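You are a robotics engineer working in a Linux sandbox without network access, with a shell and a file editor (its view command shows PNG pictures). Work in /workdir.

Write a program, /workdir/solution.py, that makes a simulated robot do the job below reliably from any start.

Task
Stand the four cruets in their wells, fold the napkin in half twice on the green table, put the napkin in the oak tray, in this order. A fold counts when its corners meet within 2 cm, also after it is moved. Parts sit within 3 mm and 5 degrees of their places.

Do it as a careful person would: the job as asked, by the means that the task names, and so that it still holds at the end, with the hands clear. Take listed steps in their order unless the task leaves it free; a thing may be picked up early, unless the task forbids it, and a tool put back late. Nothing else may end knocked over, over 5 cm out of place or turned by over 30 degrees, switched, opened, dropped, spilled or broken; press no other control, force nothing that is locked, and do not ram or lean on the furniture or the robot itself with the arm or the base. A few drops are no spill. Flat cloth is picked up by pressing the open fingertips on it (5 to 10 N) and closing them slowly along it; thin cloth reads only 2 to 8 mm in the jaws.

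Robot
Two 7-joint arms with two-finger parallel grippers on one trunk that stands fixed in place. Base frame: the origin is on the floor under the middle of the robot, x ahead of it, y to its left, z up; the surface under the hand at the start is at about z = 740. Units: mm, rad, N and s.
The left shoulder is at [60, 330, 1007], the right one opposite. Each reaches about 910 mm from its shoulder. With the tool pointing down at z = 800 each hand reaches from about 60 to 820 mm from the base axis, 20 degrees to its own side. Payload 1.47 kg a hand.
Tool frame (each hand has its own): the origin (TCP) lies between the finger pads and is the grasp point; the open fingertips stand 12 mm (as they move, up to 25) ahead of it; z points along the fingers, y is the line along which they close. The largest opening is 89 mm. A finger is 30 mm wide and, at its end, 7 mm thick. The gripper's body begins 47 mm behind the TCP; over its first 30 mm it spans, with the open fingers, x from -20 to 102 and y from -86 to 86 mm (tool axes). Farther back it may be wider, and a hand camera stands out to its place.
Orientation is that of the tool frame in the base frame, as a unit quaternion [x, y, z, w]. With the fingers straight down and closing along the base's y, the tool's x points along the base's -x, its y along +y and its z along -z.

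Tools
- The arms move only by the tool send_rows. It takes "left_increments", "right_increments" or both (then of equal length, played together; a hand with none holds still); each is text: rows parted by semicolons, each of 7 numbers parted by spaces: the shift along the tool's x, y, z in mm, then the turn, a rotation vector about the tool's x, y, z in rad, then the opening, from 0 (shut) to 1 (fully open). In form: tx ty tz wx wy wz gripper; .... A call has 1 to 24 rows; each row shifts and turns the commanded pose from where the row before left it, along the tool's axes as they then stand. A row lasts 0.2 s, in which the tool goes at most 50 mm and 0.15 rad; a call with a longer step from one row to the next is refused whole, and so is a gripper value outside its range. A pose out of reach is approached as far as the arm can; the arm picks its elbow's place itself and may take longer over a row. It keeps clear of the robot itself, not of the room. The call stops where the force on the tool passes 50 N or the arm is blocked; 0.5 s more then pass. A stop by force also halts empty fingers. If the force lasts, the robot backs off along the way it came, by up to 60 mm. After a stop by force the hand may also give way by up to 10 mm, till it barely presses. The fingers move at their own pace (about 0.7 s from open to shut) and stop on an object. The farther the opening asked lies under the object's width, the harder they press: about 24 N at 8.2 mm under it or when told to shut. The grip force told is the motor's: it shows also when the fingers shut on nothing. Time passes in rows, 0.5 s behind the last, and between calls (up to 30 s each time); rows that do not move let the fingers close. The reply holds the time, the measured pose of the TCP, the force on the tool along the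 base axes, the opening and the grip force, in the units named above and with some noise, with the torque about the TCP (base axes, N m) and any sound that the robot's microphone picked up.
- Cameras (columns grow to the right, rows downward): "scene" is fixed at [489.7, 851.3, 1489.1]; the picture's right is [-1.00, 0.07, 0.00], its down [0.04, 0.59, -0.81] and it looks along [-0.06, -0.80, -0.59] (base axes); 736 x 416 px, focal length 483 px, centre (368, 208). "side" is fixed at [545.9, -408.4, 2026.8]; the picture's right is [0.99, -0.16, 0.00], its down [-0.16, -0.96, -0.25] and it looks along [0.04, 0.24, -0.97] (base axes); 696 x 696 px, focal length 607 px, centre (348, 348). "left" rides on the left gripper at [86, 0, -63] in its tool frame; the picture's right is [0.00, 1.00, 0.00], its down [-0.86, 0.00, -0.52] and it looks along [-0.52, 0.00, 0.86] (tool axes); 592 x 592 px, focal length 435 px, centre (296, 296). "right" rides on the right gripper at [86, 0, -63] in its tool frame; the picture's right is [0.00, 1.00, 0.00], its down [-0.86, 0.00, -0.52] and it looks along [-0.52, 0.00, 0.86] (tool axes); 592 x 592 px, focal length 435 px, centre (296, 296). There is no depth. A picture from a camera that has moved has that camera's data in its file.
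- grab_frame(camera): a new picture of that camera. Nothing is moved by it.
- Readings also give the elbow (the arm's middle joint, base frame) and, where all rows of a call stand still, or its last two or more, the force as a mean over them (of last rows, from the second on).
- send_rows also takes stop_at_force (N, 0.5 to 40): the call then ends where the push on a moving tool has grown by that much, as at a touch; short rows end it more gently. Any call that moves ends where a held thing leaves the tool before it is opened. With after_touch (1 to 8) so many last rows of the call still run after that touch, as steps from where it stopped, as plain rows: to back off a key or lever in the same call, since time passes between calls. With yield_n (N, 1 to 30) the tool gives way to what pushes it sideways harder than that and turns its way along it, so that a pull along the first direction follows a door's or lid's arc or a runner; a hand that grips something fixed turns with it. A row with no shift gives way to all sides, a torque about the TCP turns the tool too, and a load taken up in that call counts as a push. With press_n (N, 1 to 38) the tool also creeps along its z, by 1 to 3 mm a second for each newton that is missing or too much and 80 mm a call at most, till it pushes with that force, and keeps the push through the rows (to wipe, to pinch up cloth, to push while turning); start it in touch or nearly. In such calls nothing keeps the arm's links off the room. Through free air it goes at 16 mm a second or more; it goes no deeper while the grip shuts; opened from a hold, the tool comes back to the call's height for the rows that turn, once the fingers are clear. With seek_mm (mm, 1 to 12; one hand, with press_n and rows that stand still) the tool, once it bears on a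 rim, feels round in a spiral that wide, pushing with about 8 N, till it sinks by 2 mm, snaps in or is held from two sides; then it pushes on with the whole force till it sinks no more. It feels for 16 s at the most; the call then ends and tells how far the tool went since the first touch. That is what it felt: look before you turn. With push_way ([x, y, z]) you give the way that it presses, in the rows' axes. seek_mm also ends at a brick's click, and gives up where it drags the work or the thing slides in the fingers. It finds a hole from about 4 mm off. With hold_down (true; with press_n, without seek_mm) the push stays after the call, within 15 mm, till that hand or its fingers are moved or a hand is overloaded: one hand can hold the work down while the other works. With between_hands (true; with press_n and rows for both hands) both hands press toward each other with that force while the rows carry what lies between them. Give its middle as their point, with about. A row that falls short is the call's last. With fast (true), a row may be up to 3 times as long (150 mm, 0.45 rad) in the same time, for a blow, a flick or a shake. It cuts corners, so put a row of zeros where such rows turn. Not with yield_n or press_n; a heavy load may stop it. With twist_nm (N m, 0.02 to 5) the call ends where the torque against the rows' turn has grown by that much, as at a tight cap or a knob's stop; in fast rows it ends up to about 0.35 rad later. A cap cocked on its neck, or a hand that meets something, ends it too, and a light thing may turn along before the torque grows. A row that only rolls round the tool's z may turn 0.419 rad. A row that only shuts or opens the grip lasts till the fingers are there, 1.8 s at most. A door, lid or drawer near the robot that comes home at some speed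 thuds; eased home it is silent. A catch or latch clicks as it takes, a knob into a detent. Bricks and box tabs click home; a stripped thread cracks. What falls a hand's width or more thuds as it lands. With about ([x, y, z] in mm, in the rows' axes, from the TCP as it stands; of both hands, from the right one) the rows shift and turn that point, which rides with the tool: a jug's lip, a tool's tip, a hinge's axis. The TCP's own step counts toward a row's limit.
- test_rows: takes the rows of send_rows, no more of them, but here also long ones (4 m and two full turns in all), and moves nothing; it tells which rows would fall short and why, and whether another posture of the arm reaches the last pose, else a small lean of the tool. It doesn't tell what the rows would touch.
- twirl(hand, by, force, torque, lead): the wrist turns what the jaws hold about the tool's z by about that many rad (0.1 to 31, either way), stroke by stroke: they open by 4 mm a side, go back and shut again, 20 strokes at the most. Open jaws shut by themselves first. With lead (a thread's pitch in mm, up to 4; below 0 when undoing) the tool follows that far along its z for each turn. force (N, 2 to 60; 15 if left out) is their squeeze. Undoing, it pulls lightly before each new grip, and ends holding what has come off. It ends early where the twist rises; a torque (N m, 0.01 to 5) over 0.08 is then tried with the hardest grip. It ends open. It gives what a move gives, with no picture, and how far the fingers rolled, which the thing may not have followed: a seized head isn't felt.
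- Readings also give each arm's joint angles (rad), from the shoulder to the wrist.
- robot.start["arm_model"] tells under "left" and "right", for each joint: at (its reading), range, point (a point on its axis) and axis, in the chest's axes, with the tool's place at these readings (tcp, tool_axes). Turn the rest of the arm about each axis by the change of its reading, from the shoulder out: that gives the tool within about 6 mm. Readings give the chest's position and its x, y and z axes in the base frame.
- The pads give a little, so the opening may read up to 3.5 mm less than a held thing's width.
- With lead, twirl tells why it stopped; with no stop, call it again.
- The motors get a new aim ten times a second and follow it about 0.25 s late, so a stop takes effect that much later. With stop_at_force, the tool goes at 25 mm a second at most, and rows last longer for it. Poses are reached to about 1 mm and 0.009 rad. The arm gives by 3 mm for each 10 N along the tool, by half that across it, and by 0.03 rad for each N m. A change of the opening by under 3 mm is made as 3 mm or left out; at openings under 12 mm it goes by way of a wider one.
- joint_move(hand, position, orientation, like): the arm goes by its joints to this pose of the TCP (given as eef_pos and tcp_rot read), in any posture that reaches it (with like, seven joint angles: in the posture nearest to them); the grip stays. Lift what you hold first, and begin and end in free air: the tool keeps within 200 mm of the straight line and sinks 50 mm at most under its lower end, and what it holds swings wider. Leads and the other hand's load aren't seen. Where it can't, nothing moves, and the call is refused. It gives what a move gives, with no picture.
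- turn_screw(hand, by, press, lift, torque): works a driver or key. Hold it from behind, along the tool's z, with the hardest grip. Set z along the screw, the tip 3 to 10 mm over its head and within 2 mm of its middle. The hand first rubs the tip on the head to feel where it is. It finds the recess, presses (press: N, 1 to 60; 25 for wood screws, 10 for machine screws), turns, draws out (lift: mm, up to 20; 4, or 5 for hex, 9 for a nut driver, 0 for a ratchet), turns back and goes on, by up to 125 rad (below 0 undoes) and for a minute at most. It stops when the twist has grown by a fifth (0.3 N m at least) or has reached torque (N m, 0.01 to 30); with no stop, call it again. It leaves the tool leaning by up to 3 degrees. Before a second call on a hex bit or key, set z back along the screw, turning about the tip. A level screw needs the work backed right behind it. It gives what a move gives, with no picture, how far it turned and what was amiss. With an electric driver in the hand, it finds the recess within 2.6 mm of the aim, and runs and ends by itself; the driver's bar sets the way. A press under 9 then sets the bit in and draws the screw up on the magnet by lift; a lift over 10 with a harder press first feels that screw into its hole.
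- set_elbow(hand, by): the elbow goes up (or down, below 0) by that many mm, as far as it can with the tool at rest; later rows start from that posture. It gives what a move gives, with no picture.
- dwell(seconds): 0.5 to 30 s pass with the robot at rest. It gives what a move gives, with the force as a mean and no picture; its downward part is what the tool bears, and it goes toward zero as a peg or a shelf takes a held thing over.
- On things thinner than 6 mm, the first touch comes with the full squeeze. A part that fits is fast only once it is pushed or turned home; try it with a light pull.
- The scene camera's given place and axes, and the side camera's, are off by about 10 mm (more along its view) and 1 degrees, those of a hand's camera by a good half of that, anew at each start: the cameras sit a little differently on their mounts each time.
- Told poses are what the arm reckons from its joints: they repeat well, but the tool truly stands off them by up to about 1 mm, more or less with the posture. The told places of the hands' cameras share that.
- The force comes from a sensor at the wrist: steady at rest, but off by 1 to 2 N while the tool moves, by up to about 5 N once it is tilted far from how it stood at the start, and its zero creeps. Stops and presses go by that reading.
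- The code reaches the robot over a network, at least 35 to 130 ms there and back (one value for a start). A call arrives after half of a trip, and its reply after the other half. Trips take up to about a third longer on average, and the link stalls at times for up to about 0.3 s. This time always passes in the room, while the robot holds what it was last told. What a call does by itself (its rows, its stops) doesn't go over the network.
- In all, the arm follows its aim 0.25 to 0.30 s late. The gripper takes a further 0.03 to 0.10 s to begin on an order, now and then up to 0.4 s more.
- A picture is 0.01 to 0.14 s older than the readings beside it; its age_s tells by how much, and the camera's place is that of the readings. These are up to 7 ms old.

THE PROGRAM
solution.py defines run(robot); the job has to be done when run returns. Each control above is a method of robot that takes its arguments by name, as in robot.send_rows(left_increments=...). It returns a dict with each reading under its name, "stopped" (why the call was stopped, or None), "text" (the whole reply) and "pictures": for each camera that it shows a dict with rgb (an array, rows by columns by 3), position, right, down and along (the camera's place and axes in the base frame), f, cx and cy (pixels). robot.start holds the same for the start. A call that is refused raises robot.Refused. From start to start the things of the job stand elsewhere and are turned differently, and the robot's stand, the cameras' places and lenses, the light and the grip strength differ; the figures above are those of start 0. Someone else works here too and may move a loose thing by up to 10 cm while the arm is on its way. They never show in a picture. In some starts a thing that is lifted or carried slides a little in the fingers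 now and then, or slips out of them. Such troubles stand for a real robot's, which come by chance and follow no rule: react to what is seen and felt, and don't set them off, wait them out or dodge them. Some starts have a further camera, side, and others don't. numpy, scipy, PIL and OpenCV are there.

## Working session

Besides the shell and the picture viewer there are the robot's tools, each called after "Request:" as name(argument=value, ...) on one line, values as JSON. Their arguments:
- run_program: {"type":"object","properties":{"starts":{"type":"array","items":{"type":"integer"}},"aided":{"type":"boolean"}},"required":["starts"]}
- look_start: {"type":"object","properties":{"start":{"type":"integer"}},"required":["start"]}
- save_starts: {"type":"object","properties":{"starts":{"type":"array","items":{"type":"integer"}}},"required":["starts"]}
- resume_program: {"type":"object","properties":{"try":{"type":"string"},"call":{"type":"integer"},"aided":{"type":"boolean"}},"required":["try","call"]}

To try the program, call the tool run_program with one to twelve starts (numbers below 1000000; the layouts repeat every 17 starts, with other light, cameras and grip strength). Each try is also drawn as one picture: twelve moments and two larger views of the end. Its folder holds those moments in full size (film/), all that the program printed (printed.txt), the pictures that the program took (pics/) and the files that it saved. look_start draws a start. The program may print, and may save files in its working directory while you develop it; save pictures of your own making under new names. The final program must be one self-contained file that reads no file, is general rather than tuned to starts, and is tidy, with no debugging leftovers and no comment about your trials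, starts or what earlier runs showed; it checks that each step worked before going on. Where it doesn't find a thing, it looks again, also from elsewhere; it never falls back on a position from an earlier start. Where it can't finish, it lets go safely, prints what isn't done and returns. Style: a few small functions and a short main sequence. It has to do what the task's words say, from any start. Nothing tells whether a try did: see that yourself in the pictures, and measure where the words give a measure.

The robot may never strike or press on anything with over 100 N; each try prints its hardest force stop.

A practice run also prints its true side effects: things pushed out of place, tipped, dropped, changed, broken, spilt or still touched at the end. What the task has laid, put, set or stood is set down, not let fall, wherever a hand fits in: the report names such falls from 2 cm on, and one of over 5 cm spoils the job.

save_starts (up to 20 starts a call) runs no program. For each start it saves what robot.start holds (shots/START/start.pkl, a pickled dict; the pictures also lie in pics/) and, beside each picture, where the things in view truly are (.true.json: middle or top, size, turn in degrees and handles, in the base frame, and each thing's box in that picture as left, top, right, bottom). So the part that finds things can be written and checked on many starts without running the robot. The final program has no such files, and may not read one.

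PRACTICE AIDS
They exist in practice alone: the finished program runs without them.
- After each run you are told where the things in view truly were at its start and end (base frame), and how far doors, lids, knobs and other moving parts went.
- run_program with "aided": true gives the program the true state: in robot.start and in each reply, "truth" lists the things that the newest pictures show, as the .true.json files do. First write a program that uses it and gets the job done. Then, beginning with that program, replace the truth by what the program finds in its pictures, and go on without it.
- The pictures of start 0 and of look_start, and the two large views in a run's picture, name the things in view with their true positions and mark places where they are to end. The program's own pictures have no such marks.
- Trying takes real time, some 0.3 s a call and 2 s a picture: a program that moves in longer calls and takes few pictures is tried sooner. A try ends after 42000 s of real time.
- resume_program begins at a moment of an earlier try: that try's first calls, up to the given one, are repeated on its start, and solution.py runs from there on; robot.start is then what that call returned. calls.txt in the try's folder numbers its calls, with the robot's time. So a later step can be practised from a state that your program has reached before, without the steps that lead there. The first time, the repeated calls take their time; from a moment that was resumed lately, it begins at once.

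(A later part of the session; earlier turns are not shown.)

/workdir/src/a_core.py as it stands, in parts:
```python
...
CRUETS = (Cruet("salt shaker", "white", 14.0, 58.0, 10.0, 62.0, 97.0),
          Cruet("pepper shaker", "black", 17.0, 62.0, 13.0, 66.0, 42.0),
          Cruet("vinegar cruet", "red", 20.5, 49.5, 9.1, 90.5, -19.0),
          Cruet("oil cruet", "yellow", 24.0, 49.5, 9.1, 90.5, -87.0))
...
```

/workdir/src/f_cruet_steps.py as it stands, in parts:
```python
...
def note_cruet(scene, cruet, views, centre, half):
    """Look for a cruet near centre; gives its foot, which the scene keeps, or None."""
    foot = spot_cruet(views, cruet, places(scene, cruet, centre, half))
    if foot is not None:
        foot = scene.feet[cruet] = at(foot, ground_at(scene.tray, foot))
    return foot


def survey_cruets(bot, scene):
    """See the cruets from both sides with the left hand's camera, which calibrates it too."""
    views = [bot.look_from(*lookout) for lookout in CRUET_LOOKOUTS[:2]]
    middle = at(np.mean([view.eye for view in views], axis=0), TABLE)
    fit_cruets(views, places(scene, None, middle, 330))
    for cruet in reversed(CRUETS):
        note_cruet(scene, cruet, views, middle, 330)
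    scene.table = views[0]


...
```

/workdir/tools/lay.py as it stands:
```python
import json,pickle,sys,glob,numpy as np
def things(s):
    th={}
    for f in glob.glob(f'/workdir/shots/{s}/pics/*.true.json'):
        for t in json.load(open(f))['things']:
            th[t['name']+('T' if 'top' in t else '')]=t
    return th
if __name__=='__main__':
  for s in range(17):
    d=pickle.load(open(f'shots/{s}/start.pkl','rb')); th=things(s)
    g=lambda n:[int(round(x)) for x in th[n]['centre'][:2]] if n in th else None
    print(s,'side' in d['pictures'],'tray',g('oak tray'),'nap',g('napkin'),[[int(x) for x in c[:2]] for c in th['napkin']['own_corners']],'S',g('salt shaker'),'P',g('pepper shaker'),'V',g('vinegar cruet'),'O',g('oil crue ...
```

```bash
cd /workdir; cat src/g_cloth_steps.py; cat dev/log.py; cat tools/build.sh
```

```text
# ---------------------------------------------------------------- the napkin

WHOLE, STRIP, PACK = (NAPKIN, NAPKIN), (NAPKIN / 2, NAPKIN), (NAPKIN / 2, NAPKIN / 2)
FOLDING_PLACE = np.array([570.0, 10.0])     # of the first crease: there both hands reach all of the strip


def find_napkin(bot, scene, size, guess):
    """Look at the napkin from the robot's side, until it lies in the middle of the view."""
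    guesses = [guess, guess + [0, 170, 0], guess - [0, 170, 0], guess + [120, 0, 0]]
    for _ in range(6):
        middle = guesses.pop(0)
        view = bot.look_from(RIGHT, at(middle - [130, 0, 0], 1120), 0)
        corners, share = spot_cloth(view, size, TABLE + 2)
        if corners is not None and norm((corners.mean(axis=0) - middle)[:2]) < 50:
            scene.napkin = corners
            return share
        if corners is not None:
            guesses.insert(0, corners.mean(axis=0))
        if not guesses:
            break
    raise Failed("the napkin is not to be seen")


def squeeze(bot, hands):
    """Fingers that bear on the table may stop short of their full force: let them take hold anew."""
    for _ in range(4):
        weak = [hand for hand in hands if bot.now[hand + "_grasp_force"] < 15]
        if weak:
            bot.play({hand: [(bot.pos(hand), bot.rot(hand), gap) for gap in (bot.gap(hand) + 5, 0, 0)] for hand in weak})


def pinch(bot, spots, opening, force, rows):
    """Press the open fingertips on the cloth and close them along it.

    spots is {hand: (point, rotation, how far the hand shifts while it closes)}."""
    def place(hand, gap):
        point, _, shift = spots[hand]
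        return point + shift * (1 - gap / opening) + UP * tip(gap)
    for above in (40, 3):
        bot.line({hand: (place(hand, opening) + UP * above, spots[hand][1], opening) for hand in spots}, step=25)
    bot.grip(spots, [opening] * 3, press_n=force)
    bot.play({hand: [(bot.pos(hand) + place(hand, gap) - place(hand, opening) + [0.1 * (-1) ** row, 0, 0],
                      bot.rot(hand), gap) for row, gap in enumerate([*np.linspace(opening, 0, rows + 1)[1:], 0])]
              for hand in spots}, press_n=force)
    squeeze(bot, spots)


def pinch_up(bot, spots, opening, force, rows, least):
    """Pinch until each hand holds at least that thickness of cloth; a second pinch gathers what the first left."""
    for _ in range(3):
        pinch(bot, spots, opening, force, rows)
        spots, opening = {hand: (bot.pos(hand) * [1, 1, 0] + UP * point[2], rot, 0 * shift)
                          for hand, (point, rot, shift) in spots.items() if not least <= bot.gap(hand) < 9}, 40
        if not spots:
            return
        bot.line({hand: (bot.pos(hand) + UP * 8, None, opening) for hand in spots})
    raise Failed("the fingers get no hold of the napkin")


def lay(bot, ends, yaws, heading, lean):
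    """Lift the cloth by its middle line so that it hangs doubled, draw it down on the table and let go."""
    paths = {hand: [] for hand in ends}
    for t in np.linspace(0, 1, 13):
        ahead, height = (np.interp(t, [0, 0.4, 0.92, 1], way) for way in ([-235, -135, -14, 0], [162, 140, 15, 10]))
        for hand, end in ends.items():
            rot = down(yaws[hand], lean * max(0, t - 0.3) / 0.7, heading + 180)
            paths[hand].append((at(end, TABLE + height) + unit(heading) * ahead - rot.apply([0, 0, 25]), rot, 0))
    bot.line({hand: (bot.pos(hand) + UP * 176, None, None) for hand in ends}, step=30)
    bot.line({hand: (path[0][0] + UP * 14, path[0][1], None) for hand, path in paths.items()}, step=30)
    bot.play(paths)
    bot.line({hand: (bot.pos(hand) + UP * 3, None, 24) for hand in ends})
    bot.line({hand: (bot.pos(hand) + UP * 60 + unit(heading) * 35, None, None) for hand in ends}, step=30)
    bot.line({hand: (at(bot.pos(hand), ALOFT), None, OPEN) for hand in ends})


def check_fold(bot, scene, size, middle):
    """Where the corners do not meet, the outline is larger than half of what it was, or crooked."""
    share = find_napkin(bot, scene, size, middle)
    if share < 0.5 or np.abs(lengths(scene.napkin) - np.tile(size[::-1], 2)).max() > 30:
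        raise Failed("the corners of the napkin do not meet")


def fold_once(bot, scene):
    find_napkin(bot, scene, WHOLE, on_tray(scene.tray, 20, 360, TABLE))
    far_right, far_left, near_left, near_right = scene.napkin
    yaw = heading_of(far_right + far_left - near_left - near_right)
    points = {LEFT: at((far_left + near_left) / 2 - unit(yaw + 90) * 24, TABLE),
              RIGHT: at((far_right + near_right) / 2 + unit(yaw + 90) * 24, TABLE)}
    spots = {hand: (points[hand], down(yaw + 90 * SIDE[hand]), np.zeros(3)) for hand in SIDE}
    for hand in (RIGHT, LEFT):
        bot.swing(hand, at(points[hand], ALOFT), spots[hand][1])
    pinch_up(bot, spots, 46, 6, 10, 1.0)
    crease = at(np.maximum(FOLDING_PLACE, scene.tray[:2] + [30, 330]), TABLE)
    half = norm(points[LEFT] - points[RIGHT]) / 2 + 2
    lay(bot, {hand: crease + unit(90 * SIDE[hand]) * half for hand in SIDE}, {LEFT: 90, RIGHT: -90}, 0, 25)
    check_fold(bot, scene, STRIP, crease - [65, 0, 0])


def fold_again(bot, scene):
    far_right, far_left, near_left, near_right = scene.napkin
    yaw = heading_of(far_left + near_left - far_right - near_right) - 90
    middle = scene.napkin.mean(axis=0)
    middle += unit(yaw) * (83 - (middle - (near_left + near_right) / 2) @ unit(yaw))
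    yaws = {LEFT: 180, RIGHT: 0}
    spots = {hand: (middle + unit(yaw) * 67 * SIDE[hand], down(yaw + yaws[hand]), np.zeros(3)) for hand in SIDE}
    bot.swing(LEFT, spots[LEFT][0] + [30, 200, 190], spots[LEFT][1], -180)
    bot.swing(RIGHT, spots[RIGHT][0] + UP * 130, spots[RIGHT][1], -35)
    bot.go(LEFT, spots[LEFT][0] + UP * 130)
    pinch_up(bot, spots, 50, 19, 3, 2.4)
    lay(bot, {hand: middle + [68 * SIDE[hand], -40, 0] for hand in SIDE}, yaws, -90, 15)
    bot.go(LEFT, bot.pos(LEFT) + [0, 350, 30])
    check_fold(bot, scene, PACK, middle + [0, 30, 0])


def put_in_tray(bot, scene):
    """Draw the folded napkin by its last crease over the rim and into the compartment."""
    find_tray(bot, scene)
    far_right, far_left, near_left, near_right = scene.napkin
    inward = unit(heading_of(far_right - near_right) + 90)
    point, rot = at((far_right + near_right) / 2 + inward * 5, TABLE + 4), down(heading_of(inward) + 90)
    bot.swing(RIGHT, at(point, ALOFT), rot, 120)
    pinch_up(bot, {RIGHT: (point, rot, inward * 25)}, 50, 12, 10, 2.6)
    bot.go(RIGHT, at(bot.pos(RIGHT) - inward * 10, TABLE + 50), step=20)
    for left, z in ((190, TABLE + 90), (60, TABLE + 90), (-62, TABLE + 50)):
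        bot.go(RIGHT, on_tray(scene.tray, COMPARTMENT_AHEAD, left, z), down(scene.tray[2] + 180), step=20)
    onward = unit(scene.tray[2] - 90)
    bot.go(RIGHT, bot.pos(RIGHT) + onward * 10, None, 30, step=5)
    bot.go(RIGHT, bot.pos(RIGHT) + onward * 15 + UP * 40, step=10)
    bot.go(RIGHT, on_tray(scene.tray, 20, 100, ALOFT), None, OPEN, step=30)
    corners, _ = spot_cloth(find_tray(bot, scene), PACK, FLOOR + 4)
    if corners is None or norm(corners.mean(axis=0) - on_tray(scene.tray, COMPARTMENT_AHEAD, 0, FLOOR)) > 35:
        raise Failed("the napkin does not lie in the compartment")


# ---------------------------------------------------------------- the job

STEPS = ((stand_cruets, "stand the cruets in their wells"), (fold_once, "fold the napkin in half"),
         (fold_again, "fold it in half again"), (put_in_tray, "put it in the tray"))


def let_go(bot):
    """Set down what the hands may hold, and lift them clear."""
    for hand in SIDE:
        if bot.asked[hand] == 0 and bot.gap(hand) > 1:
            bot.go(hand, at(bot.pos(hand), TABLE + 35), stop_at_force=5)
        bot.grip([hand], [min(OPEN, bot.gap(hand) + 20)])
        bot.go(hand, at(bot.pos(hand), max(ALOFT, bot.pos(hand)[2])))


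def run(robot):
    bot, scene = Bot(robot), Scene()
    for index, (step, _) in enumerate(STEPS):
        try:
            step(bot, scene)
        except (Failed, robot.Refused) as trouble:
            let_go(bot)
            print(f"Stopped: {trouble}. Not done: {'; '.join(name for _, name in STEPS[index:])}.")
            return
    print("The cruets stand in their wells and the folded napkin lies in the tray.")


# ======== dev
import time, os, json, sys, traceback
_out=open('log.txt','w'); _print=print
def print(*a): _print(*a,file=_out,flush=True)
np.set_printoptions(precision=1,suppress=True,linewidth=200)
_calls=[0]; _T0=time.time(); _truth=[None]; META=[]; K={}; _B=[None]; _stack=[]; _minel=[0]
def startno(): return int(os.getcwd().split('start')[-1].split('_')[0])
_call=Bot.call
def _logged(self,tool,**args):
    _B[0]=self
    try: st=_call(self,tool,**args)
    except Exception as e:
        _calls[0]+=1; print('  #',_calls[0],'REFUSED',tool,str(e)[:200]); raise
    _calls[0]+=1; r=self.now
    if tool=='grab_frame':
        h=args['camera']; _truth[0]=r.get('truth')
        for t in _truth[0] or []:
            if 'centre' in t: K[t['name']]=t
        META.append(dict(call=_calls[0],hand=h,tag='/'.join(_stack),pos=r[h+'_eef_pos'],rot=r[h+'_tcp_rot'],gap=self.gap(h),truth=_truth[0],mount=self.mount[h].tolist())); json.dump(META,open('meta.json','w'))
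    else:
        ex=[l[:110] for l in r['text'].split('\n') if not l.startswith(('left_','right_','chest','time_s','head pan')) and 'joints allow' not in l and 'stops so far' not in l and not('as much as was asked' in l and _stack[-1] in('sink','set_down'))]
        if ex: print('  #',_calls[0],r.get('time_s'),_stack[-1:],ex)
        _print(_calls[0],r['time_s'],_stack[-1:],tool,*['%s %s F %s gap %s %s el %s q %s'%(h[0],r[h+'_eef_pos'],r[h+'_force'],r[h+'_finger_gap'],r[h+'_grasp_force'],[int(x) for x in r[h+'_elbow']],[round(x,1) for x in r[h+'_joint angles']]) for h in SIDE if h+'_increments' in args or args.get('hand')==h],file=_all,flush=True)
    return st
_all=open('all.txt','w')
Bot.call=_logged
def _nap():
    t=K.get('napkin')
    if not t: return ''
    c=np.array(t['own_corners']); d=lambda i,j:norm(c[i]-c[j])
    return 'TRUE pairs %.0f %.0f all %.0f top %.0f %s'%(d(0,3),d(1,2),max(d(i,j) for i in range(4) for j in range(4)),t['top_z'],c[:,:2].astype(int).tolist())
def _cr(c):
    t=K.get(c.name); return None if t is None else (np.array(t['centre'])-UP*c.height/2).round(1),t and t['tilt']
def _watch(name,report=None):
    if name not in globals(): return
    f=globals()[name]
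    def g(*a,**k):
        _stack.append(name+''.join(':'+x.name[:3] for x in a if isinstance(x,Cruet)) if name not in('sink','set_down') else name)
        try: r=f(*a,**k)
        finally: _stack.pop()
        if report:
            try: print('%d t%.0f'%(_calls[0],_B[0].now['time_s']),name,*report(r,*a))
            except Exception as e: print('report',name,repr(e))
        return r
    globals()[name]=g
def _tray(s): return s.tray.round(1), K.get('oak tray') and (s.tray-np.r_[K['oak tray']['centre'][:2],K['oak tray']['yaw']+90]).round(1)
_watch('find_tray',lambda r,b,s:_tray(s)); _watch('measure_tray',lambda r,b,s:(*_tray(s),b.mount[RIGHT]))
_watch('survey_cruets',lambda r,b,s:(b.mount[LEFT],*[(c.name[:3],(s.feet[c]-(_cr(c)[0] if c.name in K else 0))[:2].round(1).tolist()) for c in s.feet]))
_watch('approach',lambda r,b,s,c,h:(c.name[:3],h,r,s.feet.get(c),*_cr(c)))
_watch('take',lambda r,b,s,c,h:(c.name[:3],h,r,b.gap(h),None if r is None else (foot_held(b,h,r)-_cr(c)[0])[:2]))
_watch('set_down',lambda r,b,s,c,h,*a:(s.feet.get(c),))
_watch('secure',lambda r,b,h,c,hold:(r,) if r else (r,b.gap(h),b.now[h+'_grasp_force'],b.pos(h),*_cr(c)))
_watch('sink',lambda r,b,w,l,f:(r,'hold',l,'z %.1f'%(foot_held(b,RIGHT,l)[2]-FLOOR),'xy',(foot_held(b,RIGHT,l)-w)[:2],'el',b.now['right_elbow']))
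_watch('insert',lambda r,b,s,c,h:(c.name[:3],r,*(((_cr(c)[0]-well_of(np.r_[K['oak tray']['centre'][:2],K['oak tray']['yaw']+90],c)),_cr(c)[1]) if c.name in K else ())))
_watch('stands_in',lambda r,v,c,w,t:(c.name[:3],r) if not r or t>8 else (c.name[:3],))
_watch('spot_cloth',lambda r,v,s,z:(None,) if r[0] is None else (r[0][:,:2].round().astype(int).tolist(),lengths(r[0]).round(),'%.2f'%r[1],_nap()))
_watch('pinch',lambda r,b,sp,*a:[(h,b.gap(h),b.now[h+'_grasp_force']) for h in sp])
for _n in('carry','seat','find_cruet','lay','find_napkin','stand_cruets','fold_once','fold_again','put_in_tray','let_go','squeeze'): _watch(_n)
STEPS=tuple((globals()[f.__name__],n) for f,n in STEPS)
_run=run
def run(robot):
    try: _run(robot)
    except Exception: print(traceback.format_exc())
    print('END real %.0f'%(time.time()-_T0),'t',_B[0].now['time_s'],_nap())
#!/bin/bash
cd /workdir; cat src/*.py > solution.py; for f in "$@"; do cat dev/$f.py >> solution.py; done; python3 -m py_compile solution.py && wc -l solution.py
```

```bash
cd /workdir; cat dev/base.py; cat dev/t_det2.py; cat dev/t_tuck.py; python3 tools/lay.py; cat tools/summ.py | head -40; cat tools/res.sh
```

```text
import sys,glob,pickle,time,os; sys.path[:0]=['/workdir/tools','/workdir/dev']
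exec(''.join(open(f).read() for f in sorted(glob.glob('/workdir/src/*.py'))))
from pics import pics
from wellfit import load
np.set_printoptions(precision=2,suppress=True,linewidth=200)
def V(m,mount=None):
    j=load(m['file']); j['position']=np.array(j['position'])
    if mount is None: mount=CAL.get(m['dir'].split('/')[-1]+('L' if m['hand']=='left' and m['tag']!='cruets' else '' if m['hand']=='right' else 'x'),np.zeros(6)).copy()
    return View(j,mount)
CAL=pickle.load(open('/workdir/v/mounts.pkl','rb')) if os.path.exists('/workdir/v/mounts.pkl') else {}
def tru(m,name,key='centre'):
    t=[t for t in m['truth'] if t['name']==name and key in t]; return t[0] if t else None
def VM(m): return V(m,np.array(m['mount'])) if 'mount' in m else V(m)
def tfoot(m,c):
    t=tru(m,c.name); return None if t is None else np.array(t['centre'])-UP*(c.height+(0 if c.shaker else .5))/2
def held_pairs():
    out=[]
    for d in sorted(glob.glob('/workdir/runs/01[2-9]_*')):
        M=pics(d.split('/')[-1],'','right')
        for c in CRUETS:
            h=None
            for m in M:
                if abs(m['gap']-2*c.radius)>2 or not tru(m,c.name): continue
                if (m['tag'].startswith('held') or 'take' in m['tag']) and m['pos'][2]<800: h=m
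                if h and (m['tag'].startswith('above') or 'insert' in m['tag']) and 880<m['pos'][2]<930 and tru(m,c.name)['tilt']<5: out.append((c,h,m)); h=None
    return out
exec(open('/workdir/dev/base.py').read())
import warnings; warnings.simplefilter('ignore')
S={}
for d in sorted(glob.glob('/workdir/runs/013_*')):
  run=d.split('/')[-1]; ML=pics(run,'','left')
  if len(ML)<3: continue
  sc=Scene(); m0=pics(run,'')[0]; sc.tray=np.r_[tru(m0,'oak tray')['centre'][:2],0]
  vs=[V(m,np.zeros(6)) for m in ML[:2]]; mt=np.zeros(6); vs[0].mount=vs[1].mount=mt; mid=at(np.mean([v.eye for v in vs],0),TABLE); t0=time.time()
  ok=fit_cruets(vs,places(sc,None,mid,330)); line=[]
  for c in reversed(CRUETS):
    f=note_cruet(sc,c,vs,mid,330); P=places(Scene(tray=sc.tray),c,mid,330); L=[likeness(v,c,P) for v in vs]; near=norm((P-tfoot(ML[0],c))[:,:2],axis=1)<15
    line.append('%s %s '%(c.name[:3],None if f is None else norm((f-tfoot(ML[0],c))[:2]).round())+' '.join('%.2f/%.2f'%(l[near].max(),l[~near].max()) for l in (*L,np.mean(L,0))))
  print(run[-4:],ok,'%.0fs'%(time.time()-t0),' | '.join(line))
exec(open('/workdir/dev/base.py').read())
class R: pass
r=R(); r.start=pickle.load(open('shots/0/start.pkl','rb')); b=Bot(r)
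def show(h,q):
    tcp,ax,el=b.arm(h,q); bearing=heading_of(tcp[:2]-SHOULDER[h]); t=(el[:2]-SHOULDER[h])@unit(bearing-90*SIDE[h])[:2]
    yaw=heading_of(-ax[:,0]); print(h,tcp.round(),'yaw %.0f'%yaw,'elbow',el.round(),'tuck %.0f'%t, b.posture(h,tcp,down(yaw),t).round(2))
show(LEFT,[-0.6,1.0,1.5,1.7,-1.05,1.5,0.9]); show(RIGHT,[0.1,0.2,0.7,2.05,-0.15,0.93,-2.25]); show(RIGHT,[1.5,0.73,-1.12,1.54,0.67,1.3,0.3])
for h,p,yaw,t in ((RIGHT,[280,55,1120],0,0),(RIGHT,[337,-134,1120],0,0),(RIGHT,[337,-134,1120],0,60),(RIGHT,[465,-68,1120],0,0),(RIGHT,[375,10,1120],0,0),(RIGHT,[375,10,1120],0,-30),(RIGHT,[530,-367,905],-90,190),(RIGHT,[680,-417,905],-90,190),(RIGHT,[530,-567,905],-90,190),(RIGHT,[480,-180,1080],-90,80),(RIGHT,[480,-380,1080],-90,80),(LEFT,[500,400,1100],270,0),(RIGHT,[481,-276,930],-85,60),(RIGHT,[430,-215,930],-80,60)):
    q=b.posture(h,np.array(p,float),down(yaw),t); tcp,ax,el=b.arm(h,q); print(h,p,yaw,t,q.round(2),el.round(),(tcp-p).round())
print(r.start['arm_model']['right']['range'])
0 True tray [510, -430] nap [531, -85] [[723, -226], [671, 106], [339, 54], [387, -273]] S [670, 241] P [401, 217] V [487, 240] O [587, 194] L [424, 184, 1060] R [425, -182, 1077]
1 True tray [460, -480] nap [467, -134] [[650, -287], [619, 48], [284, 17], [312, -313]] S [371, 152] P [664, 115] V [674, 187] O [439, 161] L [486, 620, 1013] R [390, -248, 1088]
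2 True tray [410, -280] nap [445, 82] [[636, -60], [586, 272], [254, 222], [300, -106]] S [296, 328] P [296, 390] V [480, 376] O [706, 302] L [370, 277, 1073] R [461, -26, 988]
3 True tray [510, -380] nap [494, -27] [[690, -162], [627, 168], [298, 106], [356, -219]] S [350, 285] P [638, 226] V [701, 211] O [471, 261] L [343, 613, 1025] R [433, -162, 998]
4 True tray [560, -330] nap [563, 6] [[766, -120], [689, 204], [362, 130], [434, -193]] S [575, 254] P [456, 369] V [428, 229] O [605, 356] L [346, 181, 1116] R [444, -129, 1049]
5 True tray [410, -380] nap [445, -18] [[636, -160], [586, 173], [254, 122], [300, -205]] S [573, 268] P [443, 366] V [382, 187] O [310, 232] L [365, 142, 1086] R [429, -171, 1016]
6 True tray [410, -330] nap [408, 55] [[592, -96], [558, 238], [224, 204], [254, -125]] S [663, 227] P [487, 255] V [361, 366] O [251, 401] L [442, 298, 988] R [443, -134, 1039]
7 True tray None nap [595, -68] [[786, -210], [736, 123], [404, 72], [450, -255]] S [503, 254] P [486, 147] V [672, 227] O [411, 114] L [428, 175, 1012] R [365, -140, 1092]
8 True tray [410, -330] nap [428, 4] [[613, -146], [577, 188], [243, 152], [275, -177]] S [315, 330] P [484, 406] V [437, 273] O [549, 379] L [458, 272, 1011] R [448, -116, 1006]
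9 True tray [460, -330] nap [447, 63] [[642, -74], [583, 257], [253, 198], [307, -129]] S [593, 268] P [343, 316] V [490, 387] O [766, 340] L [451, 311, 987] R [441, -140, 997]
10 True tray [410, -480] nap [410, -77] [[610, -204], [540, 114], [213, 50], [278, -273]] S [468, 98] P [372, 79] V [440, 207] O [516, 232] L [375, 111, 1068] R [405, -222, 1079]
11 True tray [510, -330] nap [518, 11] [[707, -134], [661, 199], [329, 154], [370, -175]] S [424, 228] P [724, 218] V [520, 232] O [714, 292] L [471, 251, 984] R [443, -133, 1004]
12 True tray [560, -380] nap [595, -18] [[786, -160], [736, 173], [404, 122], [450, -205]] S [403, 198] P [772, 210] V [435, 279] O [553, 280] L [412, 210, 1027] R [421, -190, 1074]
13 True tray [410, -380] nap [417, -29] [[605, -175], [562, 158], [229, 115], [268, -213]] S [390, 163] P [387, 339] V [342, 250] O [699, 331] L [419, 194, 1017] R [439, -145, 1001]
14 True tray [510, -330] nap [521, 6] [[701, -150], [675, 186], [341, 160], [363, -170]] S [550, 281] P [653, 342] V [408, 330] O [737, 279] L [484, 234, 1009] R [454, -89, 1026]
15 True tray [410, -380] nap [419, -33] [[617, -167], [552, 164], [223, 98], [283, -227]] S [736, 235] P [496, 252] V [276, 271] O [433, 206] L [433, 163, 992] R [421, -191, 1078]
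16 True tray [560, -330] nap [578, 68] [[768, -73], [723, 249], [390, 204], [432, -116]] S [389, 217] P [458, 300] V [601, 383] O [683, 265] L [459, 308, 989] R [453, -90, 1013]
import json,pickle,sys,glob
for s in map(int,sys.argv[1:]):
    d=pickle.load(open(f'shots/{s}/start.pkl','rb'))
    th={}
    for f in glob.glob(f'shots/{s}/pics/*.true.json'):
        for t in json.load(open(f))['things']:
            th[t['name']+('T' if 'top' in t else '')]=t
    print('==',s,list(d['pictures']),d['left_eef_pos'],d['right_eef_pos'],d['chest position'], 'scene',d['pictures']['scene']['position'],d['pictures']['scene']['rgb'].shape,d['pictures']['left']['rgb'].shape,d['pictures']['left']['f'])
    for n,t in th.items():
        print('   ',n,{k:v for k,v in t.items() if k not in('name','box','own_corners','tilt','lies_open')})
#!/bin/bash
for d in $(ls -d runs/$1_* | sort -t t -k3 -n); do echo "== ${d#*start} $(head -1 $d/log.txt | tr -d "'{}:," | cut -c1-${2:-45})"; grep -E "TRY" $d/log.txt | cut -c4-150; grep -E "RES[23]|  #" $d/log.txt | cut -c1-120 | tr '\n' ';'; echo; done
```

```bash
cd /workdir; python3 - <<'E'
import re
p='src/f_cruet_steps.py'; s=open(p).read()
s=s.replace('''    for cruet in reversed(CRUETS):
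        note_cruet(scene, cruet, views, middle, 330)
    scene.table''','''    for some in (views, views[:1], views[1:]):
        for cruet in reversed(CRUETS):
            if cruet not in scene.feet:
                note_cruet(scene, cruet, some, middle, 330)
    scene.table''')
open(p,'w').write(s)
E
python3 dev/t_tuck.py
```

```text
left [565. 114. 908.] yaw 172 elbow [ 295.  427. 1162.] tuck -181 [-0.64  0.9   1.43  1.74 -0.92  1.35  0.83]
right [417.  17. 901.] yaw -1 elbow [ 154. -287. 1286.] tuck -34 [ 0.19  0.2   0.61  2.04 -0.14  0.95 -2.26]
right [512.  47. 930.] yaw 180 elbow [ 122. -121. 1210.] tuck 120 [ 1.49  0.71 -1.09  1.54  0.65  1.29  0.31]
right [280, 55, 1120] 0 0 [ 1.05 -0.1  -0.    1.72 -0.    1.53 -2.09] [  71. -311. 1304.] [ 0.  0. -0.]
right [337, -134, 1120] 0 0 [ 0.62 -0.45  0.    2.03 -0.    1.56 -2.53] [  -5. -376. 1294.] [ 0.  0. -0.]
right [337, -134, 1120] 0 60 [-3.09  0.5  -2.74  2.03  0.19  1.58 -2.73] [ -40. -314. 1287.] [0. 0. 0.]
right [465, -68, 1120] 0 0 [ 0.57  0.03 -0.    1.56 -0.    1.55 -2.57] [ 112. -296. 1298.] [ 0.  0. -0.]
right [375, 10, 1120] 0 0 [ 0.82 -0.03 -0.    1.64 -0.    1.54 -2.32] [  89. -299. 1302.] [ 0.  0. -0.]
right [375, 10, 1120] 0 -30 [-0.91  0.15  1.84  1.64 -0.14  1.55 -2.2 ] [ 118. -323. 1299.] [0. 0. 0.]
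right [530, -367, 905] -90 190 [ 1.27  0.77 -1.59  2.08  0.83  1.23 -2.25] [ 170. -151. 1218.] [ 0.  0. -0.]
right [680, -417, 905] -90 190 [ 0.64  1.26 -1.58  1.32  1.27  1.66 -2.27] [ 315. -206. 1098.] [-0.  0. -0.]
right [530, -567, 905] -90 190 [ 0.66  0.88 -1.48  1.85  0.91  1.32 -2.63] [ 273. -230. 1189.] [-0.  0. -0.]
right [480, -180, 1080] -90 80 [ 2.15  0.33 -2.    1.83  0.3   1.46 -1.48] [  59. -241. 1291.] [0. 0. 0.]
right [480, -380, 1080] -90 80 [ 1.89  0.36 -2.2   1.91  0.29  1.46 -1.95] [  77. -245. 1292.] [ 0. -0.  0.]
left [500, 400, 1100] 270 0 [-0.16 -0.11 -0.    1.78 -0.    1.47  1.41] [  81.  333. 1304.] [ 0.  0. -0.]
right [481, -276, 930] -85 60 [ 2.09  0.26 -2.01  2.26  0.28  1.01 -1.75] [  75. -260. 1296.] [ 0.  0. -0.]
right [430, -215, 930] -80 60 [ 2.6   0.33 -2.34  2.39  0.28  1.01 -1.67] [  27. -266. 1296.] [ 0.  0. -0.]
[[-3.05433, 3.05433], [-2.02458, 2.05949], [-3.05433, 3.05433], [-0.05236, 3.15905], [-3.05433, 3.05433], [-1.65806, 3.10669], [-3.05433, 3.05433]]
```

```bash
cd /workdir; tools/build.sh log
```

```text
1013 solution.py
```

Request:
run_program(starts=[2023,2024,2025,2026,2027,2028,2029,2030], aided=true)

```text
start 2023: the program ran to its end; ended at 410 s after 278 calls; force stops 0; side effects: none; picture: runs/014_start2023/film.png
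truly, at the start (base frame, mm): salt shaker middle [670.0, 241.0, 771.0], turned 95.0 degrees; pepper shaker middle [401.0, 217.0, 773.0], turned 11.0 degrees; vinegar cruet middle [487.0, 240.0, 785.0], turned -128.0 degrees; oil cruet middle [587.0, 194.0, 785.0], turned 138.0 degrees; napkin middle [531.0, -85.0, 741.0], its own corners [[723.0, -226.0, 741.0], [671.0, 106.0, 741.0], [339.0, 54.0, 741.0], [387.0, -273.0, 741.0]], 100% lying open; green table top [695.0, -133.0, 740.0], turned 90.0 degrees; oak tray top [474.0, -430.0, 748.0], turned 90.0 degrees; oak tray middle [510.0, -430.0, 752.0], turned -90.0 degrees
truly, at the end (base frame, mm): salt shaker middle [630.0, -334.0, 779.0], turned 108.0 degrees; pepper shaker middle [631.0, -389.0, 781.0], turned 54.0 degrees; vinegar cruet middle [631.0, -449.0, 793.0], turned -145.0 degrees; oil cruet middle [630.0, -518.0, 793.0], turned 131.0 degrees; napkin middle [521.0, 73.0, 746.0], its own corners [[489.0, 167.0, 741.0], [515.0, 194.0, 741.0], [425.0, 145.0, 741.0], [425.0, 141.0, 741.0]], 30% lying open; green table top [695.0, -133.0, 740.0], turned 90.0 degrees; oak tray top [474.0, -430.0, 748.0], turned 90.0 degrees; oak tray middle [510.0, -430.0, 752.0], turned -90.0 degrees

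start 2024: the program ran to its end; ended at 410 s after 283 calls; force stops 0; side effects: none; picture: runs/014_start2024/film.png
truly, at the start (base frame, mm): salt shaker middle [371.0, 152.0, 771.0], turned -142.0 degrees; pepper shaker middle [664.0, 115.0, 773.0], turned 132.0 degrees; vinegar cruet middle [674.0, 187.0, 785.0], turned 78.0 degrees; oil cruet middle [439.0, 161.0, 785.0], turned 8.0 degrees; napkin middle [467.0, -134.0, 741.0], its own corners [[650.0, -287.0, 741.0], [619.0, 48.0, 741.0], [284.0, 17.0, 741.0], [312.0, -313.0, 741.0]], 100% lying open; green table top [645.0, -183.0, 740.0], turned 90.0 degrees; oak tray top [424.0, -480.0, 748.0], turned 90.0 degrees; oak tray middle [460.0, -480.0, 752.0], turned -90.0 degrees
truly, at the end (base frame, mm): salt shaker middle [581.0, -383.0, 779.0], turned 121.0 degrees; pepper shaker middle [580.0, -438.0, 781.0], turned 123.0 degrees; vinegar cruet middle [580.0, -498.0, 793.0], turned 24.0 degrees; oil cruet middle [580.0, -568.0, 793.0], turned 10.0 degrees; napkin middle [420.0, -474.0, 750.0], its own corners [[342.0, -391.0, 749.0], [341.0, -391.0, 750.0], [340.0, -390.0, 751.0], [341.0, -394.0, 749.0]], 26% lying open; green table top [645.0, -183.0, 740.0], turned 90.0 degrees; oak tray top [424.0, -480.0, 748.0], turned 90.0 degrees; oak tray middle [460.0, -480.0, 752.0], turned -90.0 degrees; tray leaflet middle [832.0, -409.0, 873.0], turned -76.0 degrees

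start 2025: the program ran to its end; ended at 457 s after 285 calls; force stops 0; side effects: none; picture: runs/014_start2025/film.png
truly, at the start (base frame, mm): salt shaker middle [296.0, 328.0, 771.0], turned -48.0 degrees; pepper shaker middle [296.0, 390.0, 773.0], turned -177.0 degrees; vinegar cruet middle [480.0, 376.0, 785.0], turned 64.0 degrees; oil cruet middle [706.0, 302.0, 785.0], turned 84.0 degrees; napkin middle [445.0, 82.0, 741.0], its own corners [[636.0, -60.0, 741.0], [586.0, 273.0, 741.0], [254.0, 222.0, 741.0], [300.0, -105.0, 741.0]], 100% lying open; green table top [595.0, 17.0, 740.0], turned 90.0 degrees; oak tray top [374.0, -280.0, 748.0], turned 90.0 degrees; oak tray middle [410.0, -280.0, 752.0], turned -90.0 degrees; tray leaflet middle [816.0, -183.0, 873.0], turned -99.0 degrees
truly, at the end (base frame, mm): salt shaker middle [529.0, -182.0, 779.0], turned -82.0 degrees; pepper shaker middle [530.0, -237.0, 781.0], turned 133.0 degrees; vinegar cruet middle [530.0, -298.0, 793.0], turned 30.0 degrees; oil cruet middle [531.0, -366.0, 793.0], turned 60.0 degrees; napkin middle [505.0, 53.0, 742.0], its own corners [[411.0, -90.0, 741.0], [447.0, 218.0, 741.0], [445.0, 217.0, 741.0], [409.0, -82.0, 742.0]], 47% lying open; green table top [595.0, 17.0, 740.0], turned 90.0 degrees; oak tray top [374.0, -280.0, 748.0], turned 90.0 degrees; tray leaflet middle [816.0, -183.0, 873.0], turned -99.0 degrees; oak tray middle [410.0, -280.0, 752.0], turned -90.0 degrees

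start 2026: the program ran to its end; ended at 413 s after 277 calls; force stops 0; side effects: none; picture: runs/014_start2026/film.png
truly, at the start (base frame, mm): salt shaker middle [350.0, 285.0, 771.0], turned 160.0 degrees; pepper shaker middle [638.0, 226.0, 773.0], turned -82.0 degrees; vinegar cruet middle [702.0, 211.0, 785.0], turned -20.0 degrees; oil cruet middle [471.0, 261.0, 785.0], turned -67.0 degrees; napkin middle [494.0, -27.0, 741.0], its own corners [[690.0, -162.0, 741.0], [627.0, 168.0, 741.0], [298.0, 106.0, 741.0], [356.0, -219.0, 741.0]], 100% lying open; green table top [695.0, -83.0, 740.0], turned 90.0 degrees; oak tray top [474.0, -380.0, 748.0], turned 90.0 degrees; oak tray middle [510.0, -380.0, 752.0], turned -90.0 degrees
truly, at the end (base frame, mm): salt shaker middle [631.0, -284.0, 779.0], turned 155.0 degrees; pepper shaker middle [631.0, -338.0, 781.0], turned -103.0 degrees; vinegar cruet middle [631.0, -399.0, 793.0], turned -35.0 degrees; oil cruet middle [630.0, -468.0, 793.0], turned -79.0 degrees; napkin middle [471.0, -379.0, 750.0], its own corners [[392.0, -295.0, 750.0], [397.0, -292.0, 750.0], [395.0, -293.0, 751.0], [392.0, -299.0, 749.0]], 26% lying open; green table top [695.0, -83.0, 740.0], turned 90.0 degrees; oak tray top [474.0, -380.0, 748.0], turned 90.0 degrees; oak tray middle [510.0, -380.0, 752.0], turned -90.0 degrees; tray leaflet middle [866.0, -306.0, 873.0], turned -92.0 degrees

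start 2027: the program ran to its end; ended at 278 s after 172 calls; force stops 0; side effects: none; picture: runs/014_start2027/film.png
truly, at the start (base frame, mm): salt shaker middle [575.0, 254.0, 771.0], turned 114.0 degrees; pepper shaker middle [456.0, 369.0, 773.0], turned 58.0 degrees; vinegar cruet middle [427.0, 229.0, 785.0], turned -125.0 degrees; oil cruet middle [605.0, 356.0, 785.0], turned -62.0 degrees; napkin middle [563.0, 6.0, 741.0], its own corners [[766.0, -120.0, 741.0], [689.0, 205.0, 741.0], [362.0, 130.0, 741.0], [435.0, -193.0, 741.0]], 100% lying open; green table top [745.0, -33.0, 740.0], turned 90.0 degrees; oak tray top [524.0, -330.0, 748.0], turned 90.0 degrees; oak tray middle [560.0, -330.0, 752.0], turned -90.0 degrees
truly, at the end (base frame, mm): salt shaker middle [685.0, -234.0, 779.0], turned 97.0 degrees; pepper shaker middle [696.0, -273.0, 781.0], turned -38.0 degrees; vinegar cruet middle [427.0, 229.0, 785.0], turned -125.0 degrees; oil cruet middle [605.0, 356.0, 785.0], turned -62.0 degrees; napkin middle [563.0, 6.0, 741.0], its own corners [[766.0, -120.0, 741.0], [689.0, 205.0, 741.0], [362.0, 130.0, 741.0], [435.0, -193.0, 741.0]], 100% lying open; green table top [745.0, -33.0, 740.0], turned 90.0 degrees; oak tray top [528.0, -331.0, 748.0], turned 90.0 degrees; oak tray middle [564.0, -331.0, 752.0], turned -90.0 degrees; tray leaflet middle [968.0, -187.0, 873.0], turned -73.0 degrees

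start 2028: the program ran to its end; ended at 435 s after 307 calls; force stops 0; side effects: none; picture: runs/014_start2028/film.png
truly, at the start (base frame, mm): salt shaker middle [573.0, 268.0, 771.0], turned 22.0 degrees; pepper shaker middle [443.0, 366.0, 773.0], turned 58.0 degrees; vinegar cruet middle [382.0, 187.0, 785.0], turned 175.0 degrees; oil cruet middle [310.0, 232.0, 785.0], turned -35.0 degrees; napkin middle [445.0, -18.0, 741.0], its own corners [[636.0, -160.0, 741.0], [586.0, 173.0, 741.0], [254.0, 122.0, 741.0], [300.0, -205.0, 741.0]], 100% lying open; green table top [595.0, -83.0, 740.0], turned 90.0 degrees; oak tray top [374.0, -380.0, 748.0], turned 90.0 degrees; oak tray middle [410.0, -380.0, 752.0], turned -90.0 degrees; tray leaflet middle [770.0, -246.0, 873.0], turned -98.0 degrees
truly, at the end (base frame, mm): salt shaker middle [530.0, -281.0, 779.0], turned 7.0 degrees; pepper shaker middle [530.0, -336.0, 781.0], turned 31.0 degrees; vinegar cruet middle [530.0, -398.0, 793.0], turned 146.0 degrees; oil cruet middle [531.0, -466.0, 793.0], turned -31.0 degrees; napkin middle [374.0, -379.0, 750.0], its own corners [[298.0, -293.0, 750.0], [299.0, -291.0, 750.0], [297.0, -293.0, 751.0], [298.0, -298.0, 749.0]], 26% lying open; green table top [595.0, -83.0, 740.0], turned 90.0 degrees; oak tray top [374.0, -380.0, 748.0], turned 90.0 degrees; oak tray middle [410.0, -380.0, 752.0], turned -90.0 degrees; tray leaflet middle [770.0, -246.0, 873.0], turned -98.0 degrees

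start 2029: the program ran to its end; ended at 426 s after 300 calls; force stops 0; side effects: none; picture: runs/014_start2029/film.png
truly, at the start (base frame, mm): salt shaker middle [663.0, 227.0, 771.0], turned 57.0 degrees; pepper shaker middle [487.0, 255.0, 773.0], turned 172.0 degrees; vinegar cruet middle [361.0, 366.0, 785.0], turned -7.0 degrees; oil cruet middle [251.0, 401.0, 785.0], turned -129.0 degrees; napkin middle [408.0, 55.0, 741.0], its own corners [[592.0, -96.0, 741.0], [558.0, 238.0, 741.0], [224.0, 204.0, 741.0], [254.0, -125.0, 741.0]], 100% lying open; green table top [595.0, -33.0, 740.0], turned 90.0 degrees; oak tray top [374.0, -330.0, 748.0], turned 90.0 degrees; oak tray middle [410.0, -330.0, 752.0], turned -90.0 degrees
truly, at the end (base frame, mm): salt shaker middle [531.0, -233.0, 779.0], turned 46.0 degrees; pepper shaker middle [531.0, -290.0, 781.0], turned -164.0 degrees; vinegar cruet middle [531.0, -351.0, 793.0], turned -30.0 degrees; oil cruet middle [530.0, -419.0, 793.0], turned -168.0 degrees; napkin middle [371.0, -324.0, 750.0], its own corners [[295.0, -241.0, 749.0], [294.0, -241.0, 750.0], [292.0, -241.0, 751.0], [293.0, -245.0, 749.0]], 25% lying open; green table top [595.0, -33.0, 740.0], turned 90.0 degrees; oak tray top [374.0, -330.0, 748.0], turned 90.0 degrees; oak tray middle [410.0, -330.0, 752.0], turned -90.0 degrees; tray leaflet middle [780.0, -297.0, 873.0], turned -95.0 degrees

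start 2030: the program ran to its end; ended at 374 s after 244 calls; force stops 0; side effects: none; picture: runs/014_start2030/film.png
truly, at the start (base frame, mm): salt shaker middle [503.0, 254.0, 771.0], turned 40.0 degrees; pepper shaker middle [486.0, 147.0, 773.0], turned 158.0 degrees; vinegar cruet middle [672.0, 227.0, 785.0], turned -104.0 degrees; oil cruet middle [411.0, 114.0, 785.0], turned 61.0 degrees; napkin middle [595.0, -68.0, 741.0], its own corners [[786.0, -210.0, 741.0], [736.0, 123.0, 741.0], [404.0, 72.0, 741.0], [450.0, -255.0, 741.0]], 100% lying open; green table top [745.0, -133.0, 740.0], turned 90.0 degrees; oak tray top [524.0, -430.0, 748.0], turned 90.0 degrees; oak tray middle [560.0, -430.0, 752.0], turned -90.0 degrees
truly, at the end (base frame, mm): salt shaker middle [680.0, -334.0, 779.0], turned 34.0 degrees; pepper shaker middle [681.0, -387.0, 781.0], turned -160.0 degrees; vinegar cruet middle [681.0, -449.0, 793.0], turned -110.0 degrees; oil cruet middle [681.0, -517.0, 793.0], turned 59.0 degrees; napkin middle [525.0, 11.0, 742.0], its own corners [[431.0, -142.0, 741.0], [475.0, 186.0, 741.0], [467.0, 181.0, 741.0], [430.0, -135.0, 742.0]], 49% lying open; green table top [745.0, -133.0, 740.0], turned 90.0 degrees; oak tray top [524.0, -430.0, 748.0], turned 90.0 degrees; tray leaflet middle [917.0, -282.0, 873.0], turned -94.0 degrees
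```

```bash
cd /workdir; for s in 2023 2025 2030; do echo == $s; grep -vE "secure True|stands_in ...$|approach|take |sink True|find_tray|set_down" runs/014_start$s/log.txt | cut -c1-260; done
```

```text
== 2023
19 t24 measure_tray [ 511.3 -431.     0.7] [ 1.3 -1.   0.7] [ -3.2  -1.1 -12.3  -1.4  -7.5  13.5]
29 t41 survey_cruets [ 2.9  0.3  0.5 -8.5 -5.3 -1.7] ('oil', [1.6, -0.1]) ('vin', [0.5, 0.6]) ('pep', [0.4, 0.3]) ('sal', [1.6, 0.3])
78 t111 insert sal True [  0.  -1. -16.] 0
105 t146 insert pep True [  1.  -1. -16.] 0
152 t207 insert vin True [  1.    0.  -16.2] 0
198 t269 insert oil True [  0.   -1.  -16.2] 0
202 t272 stands_in sal True
202 t272 stands_in pep True
202 t272 stands_in vin True
202 t272 stands_in oil True
206 t277 spot_cloth [[725, -224], [673, 98], [340, 52], [389, -275]] [325. 335. 330. 340.] 0.92 TRUE pairs 339 336 all 475 top 752 [[723, -226], [671, 106], [339, 54], [387, -273]]
216 t302 pinch ('left', 2.0, 20.4) ('right', 2.0, 18.0)
228 t323 spot_cloth [[589, -157], [586, 176], [420, 177], [419, -162]] [333. 166. 339. 170.] 0.93 TRUE pairs 2 2 all 340 top 744 [[421, -162], [421, 177], [419, 178], [420, -160]]
238 t342 pinch ('left', 3.1, 20.6) ('right', 2.4, 20.8)
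252 t368 spot_cloth [[596, -49], [607, 118], [418, 116], [416, -53]] [167. 189. 169. 180.] 0.80 TRUE pairs 69 98 all 101 top 772 [[481, 138], [503, 165], [418, 117], [418, 110]]
263 t387 pinch ('right', 2.0, 20.6)
268 t396 pinch ('right', 2.0, 20.9)
273 t404 pinch ('right', 2.0, 21.5)
Stopped: the fingers get no hold of the napkin. Not done: put it in the tray.
END real 2361 t 410.0 TRUE pairs 69 98 all 101 top 772 [[481, 138], [503, 165], [418, 117], [418, 110]]
== 2025
21 t32 measure_tray [ 410.3 -280.9    0.4] [ 0.3 -0.9  0.4] [-7.6 -2.8  2.4 -1.   7.1  1. ]
31 t48 survey_cruets [-2.3  7.5  0.8 -1.5  4.4  1.6] ('oil', [0.2, 1.4]) ('vin', [-0.3, 0.6]) ('pep', [0.3, -0.5]) ('sal', [0.7, 0.4])
81 t124 insert sal True [ -1.   1. -16.] 0
130 t190 insert pep True [  0.   1. -16.] 0
176 t252 insert vin True [  0.    1.  -16.2] 0
223 t316 insert oil True [  1.    1.  -16.2] 0
227 t320 stands_in sal True
227 t320 stands_in pep True
227 t320 stands_in vin True
227 t320 stands_in oil True
232 t327 spot_cloth [[637, -57], [586, 266], [253, 222], [300, -107]] [327. 336. 332. 340.] 0.89 TRUE pairs 339 336 all 475 top 750 [[636, -60], [586, 273], [254, 223], [300, -105]]
240 t354 pinch ('left', 2.0, 27.7) ('right', 2.0, 28.2)
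253 t377 spot_cloth [[586, -118], [587, 217], [420, 218], [417, -121]] [334. 167. 339. 169.] 0.93 TRUE pairs 2 2 all 339 top 743 [[420, -121], [422, 218], [420, 218], [419, -119]]
265 t404 pinch ('left', 2.8, 28.0) ('right', 2.0, 25.8)
272 t428 pinch ('right', 2.0, 28.1)
279 t449 pinch ('right', 2.0, 28.3)
Stopped: the fingers get no hold of the napkin. Not done: fold it in half again; put it in the tray.
END real 2998 t 456.7 TRUE pairs 2 2 all 339 top 743 [[420, -121], [422, 218], [420, 218], [419, -119]]
== 2030
23 t29 measure_tray [ 560.6 -430.3    0.1] [ 0.6 -0.3  0.1] [-0.  -7.  13.5  2.6  9.6  6.8]
34 t46 survey_cruets [ 0.2 -0.7 -0.1 10.5  0.  -0.2] ('oil', [0.6, 2.2]) ('vin', [0.2, 2.4]) ('pep', [-0.6, 1.8]) ('sal', [0.5, 2.0])
80 t110 insert sal True [  0.  -1. -16.] 0
107 t142 insert pep True [  1.   1. -16.] 0
153 t206 insert vin True [  1.    0.  -16.2] 0
180 t240 insert oil True [  1.    0.  -16.2] 0
183 t244 stands_in sal True
183 t244 stands_in pep True
183 t244 stands_in vin True
183 t244 stands_in oil True
187 t249 spot_cloth [[787, -208], [738, 121], [406, 65], [450, -255]] [333. 336. 324. 340.] 0.87 TRUE pairs 339 336 all 475 top 752 [[786, -210], [736, 123], [404, 72], [450, -255]]
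197 t272 pinch ('left', 1.9, 24.2) ('right', 1.9, 23.6)
213 t299 spot_cloth [[608, -159], [608, 177], [441, 177], [438, -160]] [335. 168. 338. 170.] 0.93 TRUE pairs 1 3 all 338 top 743 [[441, -161], [442, 177], [439, 177], [440, -160]]
225 t326 pinch ('left', 2.7, 28.2) ('right', 1.9, 26.0)
232 t351 pinch ('right', 1.9, 25.0)
238 t366 pinch ('right', 1.9, 27.8)
Stopped: the fingers get no hold of the napkin. Not done: fold it in half again; put it in the tray.
END real 2534 t 374.2 TRUE pairs 1 3 all 338 top 743 [[441, -161], [442, 177], [439, 177], [440, -160]]
```

```bash
cd /workdir; cat runs/014_start2027/log.txt | cut -c1-260
```

```text
10 t12 find_tray [ 563.4 -330.    -0.3] [ 3.4  0.  -0.3]
25 t31 measure_tray [ 559.8 -328.    -0.3] [-0.2  2.  -0.3] [ 1.5 -3.8 12.  -0.1  1.7  1.2]
36 t48 survey_cruets [ 6.5 -1.3 -1.2  3.4  2.7  4.4] ('oil', [0.9, -1.0]) ('vin', [0.1, 0.3]) ('pep', [0.2, 0.4]) ('sal', [0.2, -0.9])
39 t58 approach sal left True [574.7 253.1 740. ] [575. 254. 740.] 0
45 t66 take sal left [-0.2  0.  50. ] 27.9 [-0.9 -1.3]
47 t67 secure True
50 t69 secure True
53 t75 set_down [550.  120.2 740. ]
60 t86 approach sal right True [551.3 120.9 740. ] [552. 121. 741.] 0
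66 t93 take sal right [-0.8 -0.6 50.1] 27.6 [-1.1 -0.7]
68 t94 secure True
71 t97 secure True
80 t109 sink True hold [-0.8 -0.2 49.7] z -0.2 xy [-0.1  0.5] el [268.9, -138.0, 1096.1]
83 t112 stands_in sal
83 t112 insert sal True [  1.   1. -16.] 0
86 t116 approach pep left True [455.6 368.5 740. ] [456. 369. 740.] 0
93 t126 take pep left None 60.1 None
98 t130 approach pep left False [388.8 312.6 740. ] [389. 313. 740.] 0
101 t132 approach pep left True [388.9 312.1 740. ] [389. 313. 740.] 0
107 t139 take pep left [ 0.1  0.5 50.8] 33.5 [-0.1 -0.4]
109 t140 secure True
112 t145 secure True
116 t156 set_down [441.5 100.9 740. ]
122 t166 approach pep right True [441.  101.8 740. ] [442. 102. 741.] 0
128 t172 take pep right [-0.5  0.1 49.4] 34.1 [-0.8 10.1]
130 t174 secure True
133 t178 secure True
143 t193 sink False hold [-0.6  0.1 57.4] z 7.5 xy [-0.  -0.1] el [279.0, -154.0, 1106.0]
  # 151 219.4 ['sink'] ['the right tool went since the first touch: [-6.2, 1.5, -0.1]']
151 t219 sink False hold [-0.6  0.1 59.4] z 5.2 xy [-5.4  0.7] el [273.0, -155.9, 1119.9]
  # 159 245.8 ['sink'] ['the right tool went since the first touch: [1.3, 7.2, -5.0]']
159 t246 sink False hold [-0.5  0.1 54.2] z 5.4 xy [1.8 7. ] el [279.0, -167.1, 1124.8]
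  # 167 272.1 ['sink'] ['the right tool went since the first touch: [-6.6, -1.3, 0.1]']
167 t272 sink False hold [-0.5  0.1 54.2] z 10.5 xy [-4.7 -1.8] el [274.9, -173.9, 1142.1]
  # 170 275.0 ['let_go'] ['stopped in row 1 (right hand): the force on the tool changed by as much as was asked; the commanded pose now l']
Stopped: the pepper shaker does not go into its well. Not done: stand the cruets in their wells; fold the napkin in half; fold it in half again; put it in the tray.
END real 1096 t 277.4 TRUE pairs 339 335 all 475 top 750 [[766, -120], [689, 205], [362, 130], [435, -193]]
```

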